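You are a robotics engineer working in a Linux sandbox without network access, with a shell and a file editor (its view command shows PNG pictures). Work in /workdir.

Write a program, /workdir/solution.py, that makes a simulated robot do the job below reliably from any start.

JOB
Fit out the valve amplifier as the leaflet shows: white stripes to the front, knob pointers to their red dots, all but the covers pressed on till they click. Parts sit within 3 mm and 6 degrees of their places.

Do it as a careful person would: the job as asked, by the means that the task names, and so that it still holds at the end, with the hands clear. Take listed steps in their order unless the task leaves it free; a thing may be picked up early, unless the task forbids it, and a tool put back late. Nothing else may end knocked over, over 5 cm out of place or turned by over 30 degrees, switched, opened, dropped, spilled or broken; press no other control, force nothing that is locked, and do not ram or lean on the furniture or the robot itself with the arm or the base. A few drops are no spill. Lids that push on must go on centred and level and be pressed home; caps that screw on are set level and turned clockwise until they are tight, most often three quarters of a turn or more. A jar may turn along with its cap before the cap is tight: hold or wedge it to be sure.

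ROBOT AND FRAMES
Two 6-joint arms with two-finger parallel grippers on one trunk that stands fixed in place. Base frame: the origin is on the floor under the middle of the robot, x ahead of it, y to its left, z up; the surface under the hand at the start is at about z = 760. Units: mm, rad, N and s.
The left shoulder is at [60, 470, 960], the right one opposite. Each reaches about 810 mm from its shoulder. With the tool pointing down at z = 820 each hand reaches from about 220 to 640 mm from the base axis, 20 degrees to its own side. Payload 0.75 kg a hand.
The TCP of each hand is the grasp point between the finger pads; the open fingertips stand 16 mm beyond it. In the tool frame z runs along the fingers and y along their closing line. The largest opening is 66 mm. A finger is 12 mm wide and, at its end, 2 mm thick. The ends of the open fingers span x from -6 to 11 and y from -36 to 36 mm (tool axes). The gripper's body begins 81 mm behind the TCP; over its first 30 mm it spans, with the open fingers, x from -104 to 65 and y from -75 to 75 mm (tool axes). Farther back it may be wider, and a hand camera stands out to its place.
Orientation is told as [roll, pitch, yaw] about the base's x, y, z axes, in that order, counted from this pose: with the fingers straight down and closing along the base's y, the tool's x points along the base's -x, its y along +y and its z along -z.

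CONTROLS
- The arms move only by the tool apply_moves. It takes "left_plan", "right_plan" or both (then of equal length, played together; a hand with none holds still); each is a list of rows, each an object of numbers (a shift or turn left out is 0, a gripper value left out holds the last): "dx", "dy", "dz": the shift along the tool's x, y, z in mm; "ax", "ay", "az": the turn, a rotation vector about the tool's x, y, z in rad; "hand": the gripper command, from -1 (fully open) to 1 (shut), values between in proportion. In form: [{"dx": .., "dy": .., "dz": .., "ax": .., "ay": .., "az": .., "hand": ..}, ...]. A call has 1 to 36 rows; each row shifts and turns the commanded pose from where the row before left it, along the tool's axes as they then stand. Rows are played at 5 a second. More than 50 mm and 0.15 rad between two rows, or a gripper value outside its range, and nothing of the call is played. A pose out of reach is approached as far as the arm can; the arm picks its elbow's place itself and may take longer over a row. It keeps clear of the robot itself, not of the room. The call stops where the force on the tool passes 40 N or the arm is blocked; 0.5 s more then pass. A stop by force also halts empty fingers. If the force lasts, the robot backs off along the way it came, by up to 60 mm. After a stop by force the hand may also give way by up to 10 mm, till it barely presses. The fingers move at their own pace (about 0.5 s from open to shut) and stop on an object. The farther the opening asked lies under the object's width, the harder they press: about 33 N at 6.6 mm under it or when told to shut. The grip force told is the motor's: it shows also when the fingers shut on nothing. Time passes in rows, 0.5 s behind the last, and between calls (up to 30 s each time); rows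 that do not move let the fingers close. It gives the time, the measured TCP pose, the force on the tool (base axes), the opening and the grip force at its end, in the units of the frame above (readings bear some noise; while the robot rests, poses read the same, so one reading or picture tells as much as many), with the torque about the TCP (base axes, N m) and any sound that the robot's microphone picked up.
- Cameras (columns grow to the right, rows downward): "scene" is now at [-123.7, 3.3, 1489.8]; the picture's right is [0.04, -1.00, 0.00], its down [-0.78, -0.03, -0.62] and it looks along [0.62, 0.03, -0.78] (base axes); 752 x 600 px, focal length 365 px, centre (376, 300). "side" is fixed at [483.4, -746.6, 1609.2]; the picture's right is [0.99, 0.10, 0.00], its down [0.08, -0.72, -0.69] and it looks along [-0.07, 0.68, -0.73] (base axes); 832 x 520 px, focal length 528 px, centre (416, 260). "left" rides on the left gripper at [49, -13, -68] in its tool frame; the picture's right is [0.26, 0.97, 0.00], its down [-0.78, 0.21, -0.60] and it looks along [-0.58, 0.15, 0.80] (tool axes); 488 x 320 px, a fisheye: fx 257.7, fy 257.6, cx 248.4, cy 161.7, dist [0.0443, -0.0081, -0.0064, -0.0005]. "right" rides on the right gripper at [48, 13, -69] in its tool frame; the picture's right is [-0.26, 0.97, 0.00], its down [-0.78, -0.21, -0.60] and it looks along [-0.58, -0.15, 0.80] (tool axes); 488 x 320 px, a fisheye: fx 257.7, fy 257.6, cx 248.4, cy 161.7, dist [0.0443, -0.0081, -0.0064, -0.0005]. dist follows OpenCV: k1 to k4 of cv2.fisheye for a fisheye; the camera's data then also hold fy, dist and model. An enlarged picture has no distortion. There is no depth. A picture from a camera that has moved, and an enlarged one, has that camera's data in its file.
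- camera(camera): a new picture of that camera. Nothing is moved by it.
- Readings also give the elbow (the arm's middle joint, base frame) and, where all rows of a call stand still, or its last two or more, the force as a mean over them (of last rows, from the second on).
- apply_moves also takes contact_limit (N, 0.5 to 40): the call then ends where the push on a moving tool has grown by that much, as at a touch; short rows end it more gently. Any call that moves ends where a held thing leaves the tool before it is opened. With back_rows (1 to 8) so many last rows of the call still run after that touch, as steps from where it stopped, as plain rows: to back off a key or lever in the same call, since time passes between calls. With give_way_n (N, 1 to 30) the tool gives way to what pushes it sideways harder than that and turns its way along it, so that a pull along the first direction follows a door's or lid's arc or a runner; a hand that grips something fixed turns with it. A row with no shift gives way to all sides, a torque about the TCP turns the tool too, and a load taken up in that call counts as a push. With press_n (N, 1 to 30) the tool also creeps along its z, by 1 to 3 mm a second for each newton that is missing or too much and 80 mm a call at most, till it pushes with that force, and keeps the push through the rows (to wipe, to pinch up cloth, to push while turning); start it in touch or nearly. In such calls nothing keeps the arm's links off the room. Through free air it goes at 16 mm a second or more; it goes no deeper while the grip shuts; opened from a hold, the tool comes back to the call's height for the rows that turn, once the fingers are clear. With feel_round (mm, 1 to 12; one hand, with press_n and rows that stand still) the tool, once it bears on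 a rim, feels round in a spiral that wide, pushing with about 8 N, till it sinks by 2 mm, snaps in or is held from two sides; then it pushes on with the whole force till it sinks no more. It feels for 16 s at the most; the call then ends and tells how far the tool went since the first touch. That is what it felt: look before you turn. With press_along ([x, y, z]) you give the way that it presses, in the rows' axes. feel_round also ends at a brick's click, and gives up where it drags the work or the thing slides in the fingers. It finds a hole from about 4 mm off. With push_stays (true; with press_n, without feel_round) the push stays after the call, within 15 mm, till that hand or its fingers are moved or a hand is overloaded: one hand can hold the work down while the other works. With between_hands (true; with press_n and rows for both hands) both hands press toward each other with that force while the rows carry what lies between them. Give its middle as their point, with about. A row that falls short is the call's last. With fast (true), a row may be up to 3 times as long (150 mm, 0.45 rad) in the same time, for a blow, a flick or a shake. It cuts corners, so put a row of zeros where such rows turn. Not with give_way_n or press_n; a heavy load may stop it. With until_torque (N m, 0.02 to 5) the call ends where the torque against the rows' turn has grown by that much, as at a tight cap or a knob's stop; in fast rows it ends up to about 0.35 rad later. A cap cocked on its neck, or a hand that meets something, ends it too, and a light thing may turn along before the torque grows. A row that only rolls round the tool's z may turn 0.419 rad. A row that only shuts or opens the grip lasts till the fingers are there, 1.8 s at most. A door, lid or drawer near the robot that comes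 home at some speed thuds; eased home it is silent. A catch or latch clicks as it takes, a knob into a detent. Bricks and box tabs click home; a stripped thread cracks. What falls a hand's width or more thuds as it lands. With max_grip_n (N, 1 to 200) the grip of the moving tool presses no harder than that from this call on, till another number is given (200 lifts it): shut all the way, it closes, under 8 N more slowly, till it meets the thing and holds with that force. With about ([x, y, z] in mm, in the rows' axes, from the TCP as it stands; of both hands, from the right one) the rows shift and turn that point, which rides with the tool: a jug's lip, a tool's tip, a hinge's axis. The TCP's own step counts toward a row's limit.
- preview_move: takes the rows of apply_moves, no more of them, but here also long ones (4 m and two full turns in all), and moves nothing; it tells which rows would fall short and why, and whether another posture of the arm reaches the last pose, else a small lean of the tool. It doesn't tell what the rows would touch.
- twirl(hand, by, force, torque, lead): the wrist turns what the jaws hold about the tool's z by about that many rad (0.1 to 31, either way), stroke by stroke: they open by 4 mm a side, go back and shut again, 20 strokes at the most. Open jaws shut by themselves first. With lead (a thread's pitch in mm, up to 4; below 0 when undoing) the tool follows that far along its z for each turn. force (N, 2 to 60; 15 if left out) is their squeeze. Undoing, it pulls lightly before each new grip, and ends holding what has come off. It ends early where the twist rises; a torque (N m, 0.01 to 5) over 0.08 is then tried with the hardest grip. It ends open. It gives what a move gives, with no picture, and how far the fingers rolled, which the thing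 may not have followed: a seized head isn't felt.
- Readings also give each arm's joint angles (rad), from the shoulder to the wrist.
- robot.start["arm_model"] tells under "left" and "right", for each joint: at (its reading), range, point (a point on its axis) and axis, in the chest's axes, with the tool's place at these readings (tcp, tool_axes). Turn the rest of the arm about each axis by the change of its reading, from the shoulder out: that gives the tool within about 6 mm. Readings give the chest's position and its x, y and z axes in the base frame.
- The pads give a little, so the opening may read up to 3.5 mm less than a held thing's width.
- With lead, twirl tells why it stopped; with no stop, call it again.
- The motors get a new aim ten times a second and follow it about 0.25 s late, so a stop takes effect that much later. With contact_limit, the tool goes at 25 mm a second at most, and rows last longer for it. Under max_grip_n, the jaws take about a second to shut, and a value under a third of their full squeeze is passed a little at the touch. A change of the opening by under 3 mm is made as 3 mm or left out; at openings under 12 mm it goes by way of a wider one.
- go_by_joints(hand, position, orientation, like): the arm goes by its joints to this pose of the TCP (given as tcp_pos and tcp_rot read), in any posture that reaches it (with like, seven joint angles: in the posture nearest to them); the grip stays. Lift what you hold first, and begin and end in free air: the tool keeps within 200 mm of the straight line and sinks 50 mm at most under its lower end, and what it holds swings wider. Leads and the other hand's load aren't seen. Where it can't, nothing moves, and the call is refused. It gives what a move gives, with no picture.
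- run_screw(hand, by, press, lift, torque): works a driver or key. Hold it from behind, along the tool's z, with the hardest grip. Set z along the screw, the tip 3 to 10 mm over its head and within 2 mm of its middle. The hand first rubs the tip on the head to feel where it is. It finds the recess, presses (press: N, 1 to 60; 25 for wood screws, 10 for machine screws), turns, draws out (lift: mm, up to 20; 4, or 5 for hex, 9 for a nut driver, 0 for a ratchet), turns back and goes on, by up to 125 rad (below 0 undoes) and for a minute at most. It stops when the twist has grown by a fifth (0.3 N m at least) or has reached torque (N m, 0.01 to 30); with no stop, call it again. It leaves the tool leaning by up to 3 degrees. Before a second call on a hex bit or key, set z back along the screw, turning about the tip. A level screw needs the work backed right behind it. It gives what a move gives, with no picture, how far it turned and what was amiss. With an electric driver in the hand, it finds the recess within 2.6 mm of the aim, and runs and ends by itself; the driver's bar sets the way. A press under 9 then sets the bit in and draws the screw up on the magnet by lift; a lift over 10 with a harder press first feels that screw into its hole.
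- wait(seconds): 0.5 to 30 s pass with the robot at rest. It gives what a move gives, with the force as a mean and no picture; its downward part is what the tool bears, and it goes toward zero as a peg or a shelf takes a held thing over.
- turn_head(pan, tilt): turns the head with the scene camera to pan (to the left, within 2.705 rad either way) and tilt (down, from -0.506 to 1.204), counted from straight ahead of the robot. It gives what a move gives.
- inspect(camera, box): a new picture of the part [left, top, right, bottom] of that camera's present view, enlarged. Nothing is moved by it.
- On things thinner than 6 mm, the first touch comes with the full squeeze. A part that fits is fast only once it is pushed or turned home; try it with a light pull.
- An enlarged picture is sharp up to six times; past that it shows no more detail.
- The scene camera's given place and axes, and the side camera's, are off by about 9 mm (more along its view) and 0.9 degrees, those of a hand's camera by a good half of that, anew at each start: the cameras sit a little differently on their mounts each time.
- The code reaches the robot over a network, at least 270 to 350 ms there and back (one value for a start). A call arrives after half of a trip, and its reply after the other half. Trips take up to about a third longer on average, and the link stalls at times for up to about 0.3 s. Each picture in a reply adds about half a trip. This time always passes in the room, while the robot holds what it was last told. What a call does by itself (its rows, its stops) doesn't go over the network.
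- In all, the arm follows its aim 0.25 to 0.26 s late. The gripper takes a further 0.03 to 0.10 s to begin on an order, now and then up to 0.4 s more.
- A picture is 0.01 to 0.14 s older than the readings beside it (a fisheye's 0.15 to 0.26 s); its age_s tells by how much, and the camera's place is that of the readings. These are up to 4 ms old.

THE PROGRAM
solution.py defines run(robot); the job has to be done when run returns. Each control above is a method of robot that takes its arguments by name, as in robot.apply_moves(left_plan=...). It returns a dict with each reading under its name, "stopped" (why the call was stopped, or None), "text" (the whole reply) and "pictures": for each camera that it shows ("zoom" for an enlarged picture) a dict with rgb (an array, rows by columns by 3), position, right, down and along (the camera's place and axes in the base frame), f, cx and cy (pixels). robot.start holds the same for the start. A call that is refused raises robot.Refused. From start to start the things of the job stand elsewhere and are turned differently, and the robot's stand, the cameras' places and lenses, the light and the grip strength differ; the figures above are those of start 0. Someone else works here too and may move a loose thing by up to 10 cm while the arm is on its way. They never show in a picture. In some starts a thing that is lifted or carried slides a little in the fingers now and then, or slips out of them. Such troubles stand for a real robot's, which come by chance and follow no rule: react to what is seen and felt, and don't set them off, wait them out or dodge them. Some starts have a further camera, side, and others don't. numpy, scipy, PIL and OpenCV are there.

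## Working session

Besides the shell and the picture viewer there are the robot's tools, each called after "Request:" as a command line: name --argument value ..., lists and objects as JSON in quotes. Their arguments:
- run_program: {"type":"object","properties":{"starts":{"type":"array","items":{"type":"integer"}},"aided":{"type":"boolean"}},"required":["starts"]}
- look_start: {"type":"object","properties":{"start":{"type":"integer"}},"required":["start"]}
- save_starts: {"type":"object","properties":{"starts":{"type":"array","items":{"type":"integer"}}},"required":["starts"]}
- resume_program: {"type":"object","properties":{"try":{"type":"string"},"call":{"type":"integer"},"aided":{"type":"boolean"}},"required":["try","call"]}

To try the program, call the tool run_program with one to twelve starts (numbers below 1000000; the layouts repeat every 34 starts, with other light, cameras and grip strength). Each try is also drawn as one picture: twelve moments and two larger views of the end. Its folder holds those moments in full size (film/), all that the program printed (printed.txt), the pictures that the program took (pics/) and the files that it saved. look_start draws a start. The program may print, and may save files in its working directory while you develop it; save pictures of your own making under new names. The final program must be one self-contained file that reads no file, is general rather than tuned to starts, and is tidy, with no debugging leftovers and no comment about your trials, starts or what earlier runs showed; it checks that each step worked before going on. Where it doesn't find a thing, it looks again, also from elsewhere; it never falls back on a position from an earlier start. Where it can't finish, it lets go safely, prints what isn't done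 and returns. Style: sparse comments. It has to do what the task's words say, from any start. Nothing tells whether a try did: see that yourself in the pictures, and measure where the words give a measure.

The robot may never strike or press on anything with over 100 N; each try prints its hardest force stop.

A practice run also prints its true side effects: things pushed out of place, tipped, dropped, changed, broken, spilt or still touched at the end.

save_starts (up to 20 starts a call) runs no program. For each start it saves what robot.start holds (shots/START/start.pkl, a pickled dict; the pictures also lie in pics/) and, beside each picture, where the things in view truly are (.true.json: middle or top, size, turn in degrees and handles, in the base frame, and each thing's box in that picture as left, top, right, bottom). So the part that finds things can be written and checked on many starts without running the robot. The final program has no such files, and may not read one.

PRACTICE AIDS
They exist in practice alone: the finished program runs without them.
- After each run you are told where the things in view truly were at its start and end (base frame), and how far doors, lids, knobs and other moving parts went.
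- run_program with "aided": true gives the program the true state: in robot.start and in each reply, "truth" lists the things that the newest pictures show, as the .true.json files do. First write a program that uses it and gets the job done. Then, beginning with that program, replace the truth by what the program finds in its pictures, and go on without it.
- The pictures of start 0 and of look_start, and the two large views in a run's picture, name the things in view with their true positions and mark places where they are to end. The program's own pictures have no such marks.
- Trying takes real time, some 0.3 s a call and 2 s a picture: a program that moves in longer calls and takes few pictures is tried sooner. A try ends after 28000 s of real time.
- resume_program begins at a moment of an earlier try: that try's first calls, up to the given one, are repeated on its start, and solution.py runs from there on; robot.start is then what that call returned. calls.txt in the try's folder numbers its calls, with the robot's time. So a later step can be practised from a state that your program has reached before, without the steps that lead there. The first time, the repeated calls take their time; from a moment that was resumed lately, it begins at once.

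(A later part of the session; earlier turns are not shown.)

View /workdir/v/ev_rest.png

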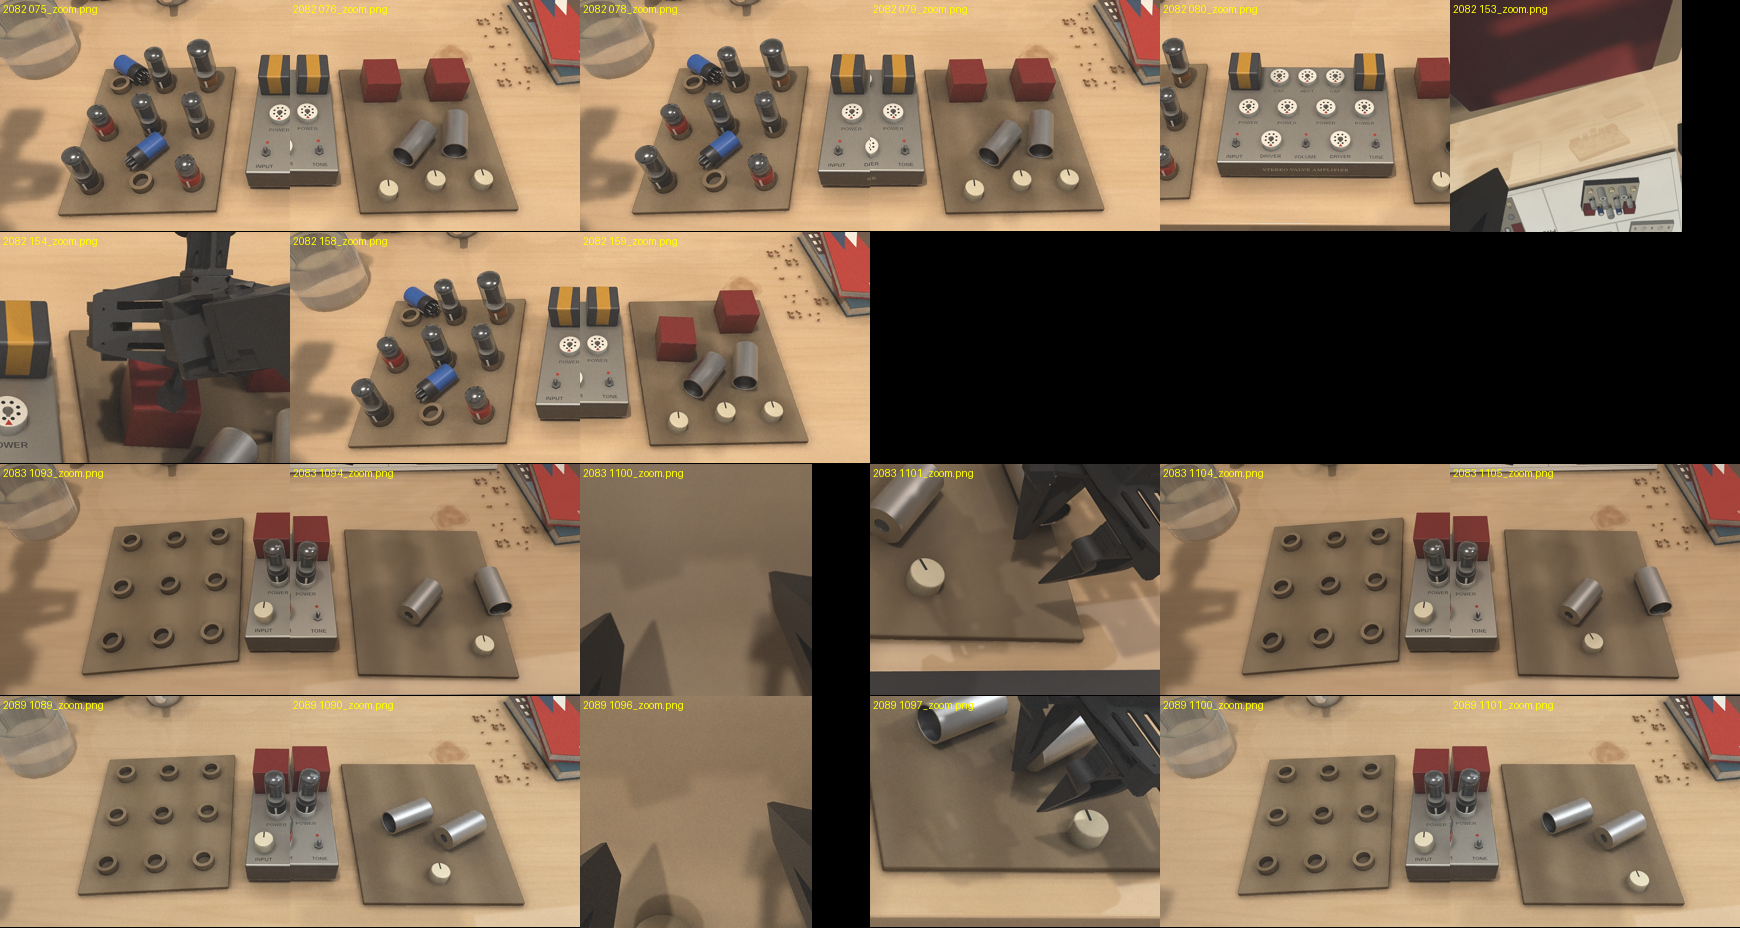

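View /workdir/v/ends_045.png

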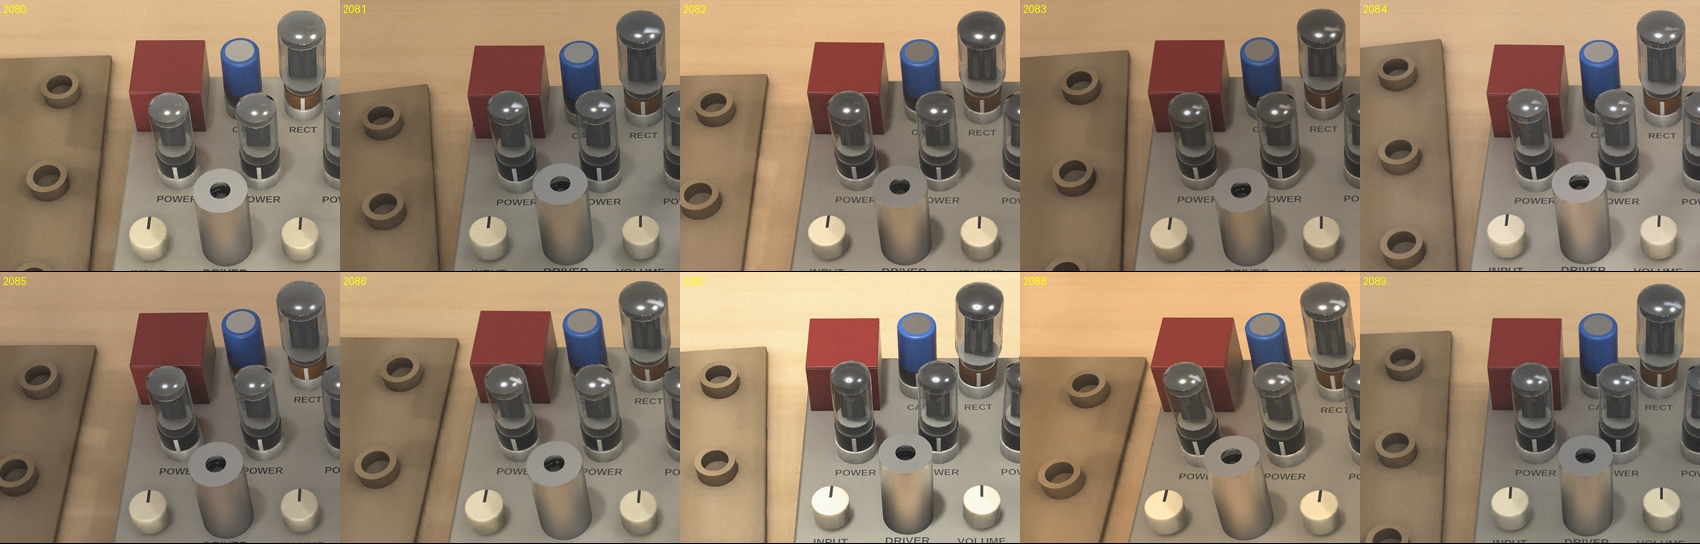

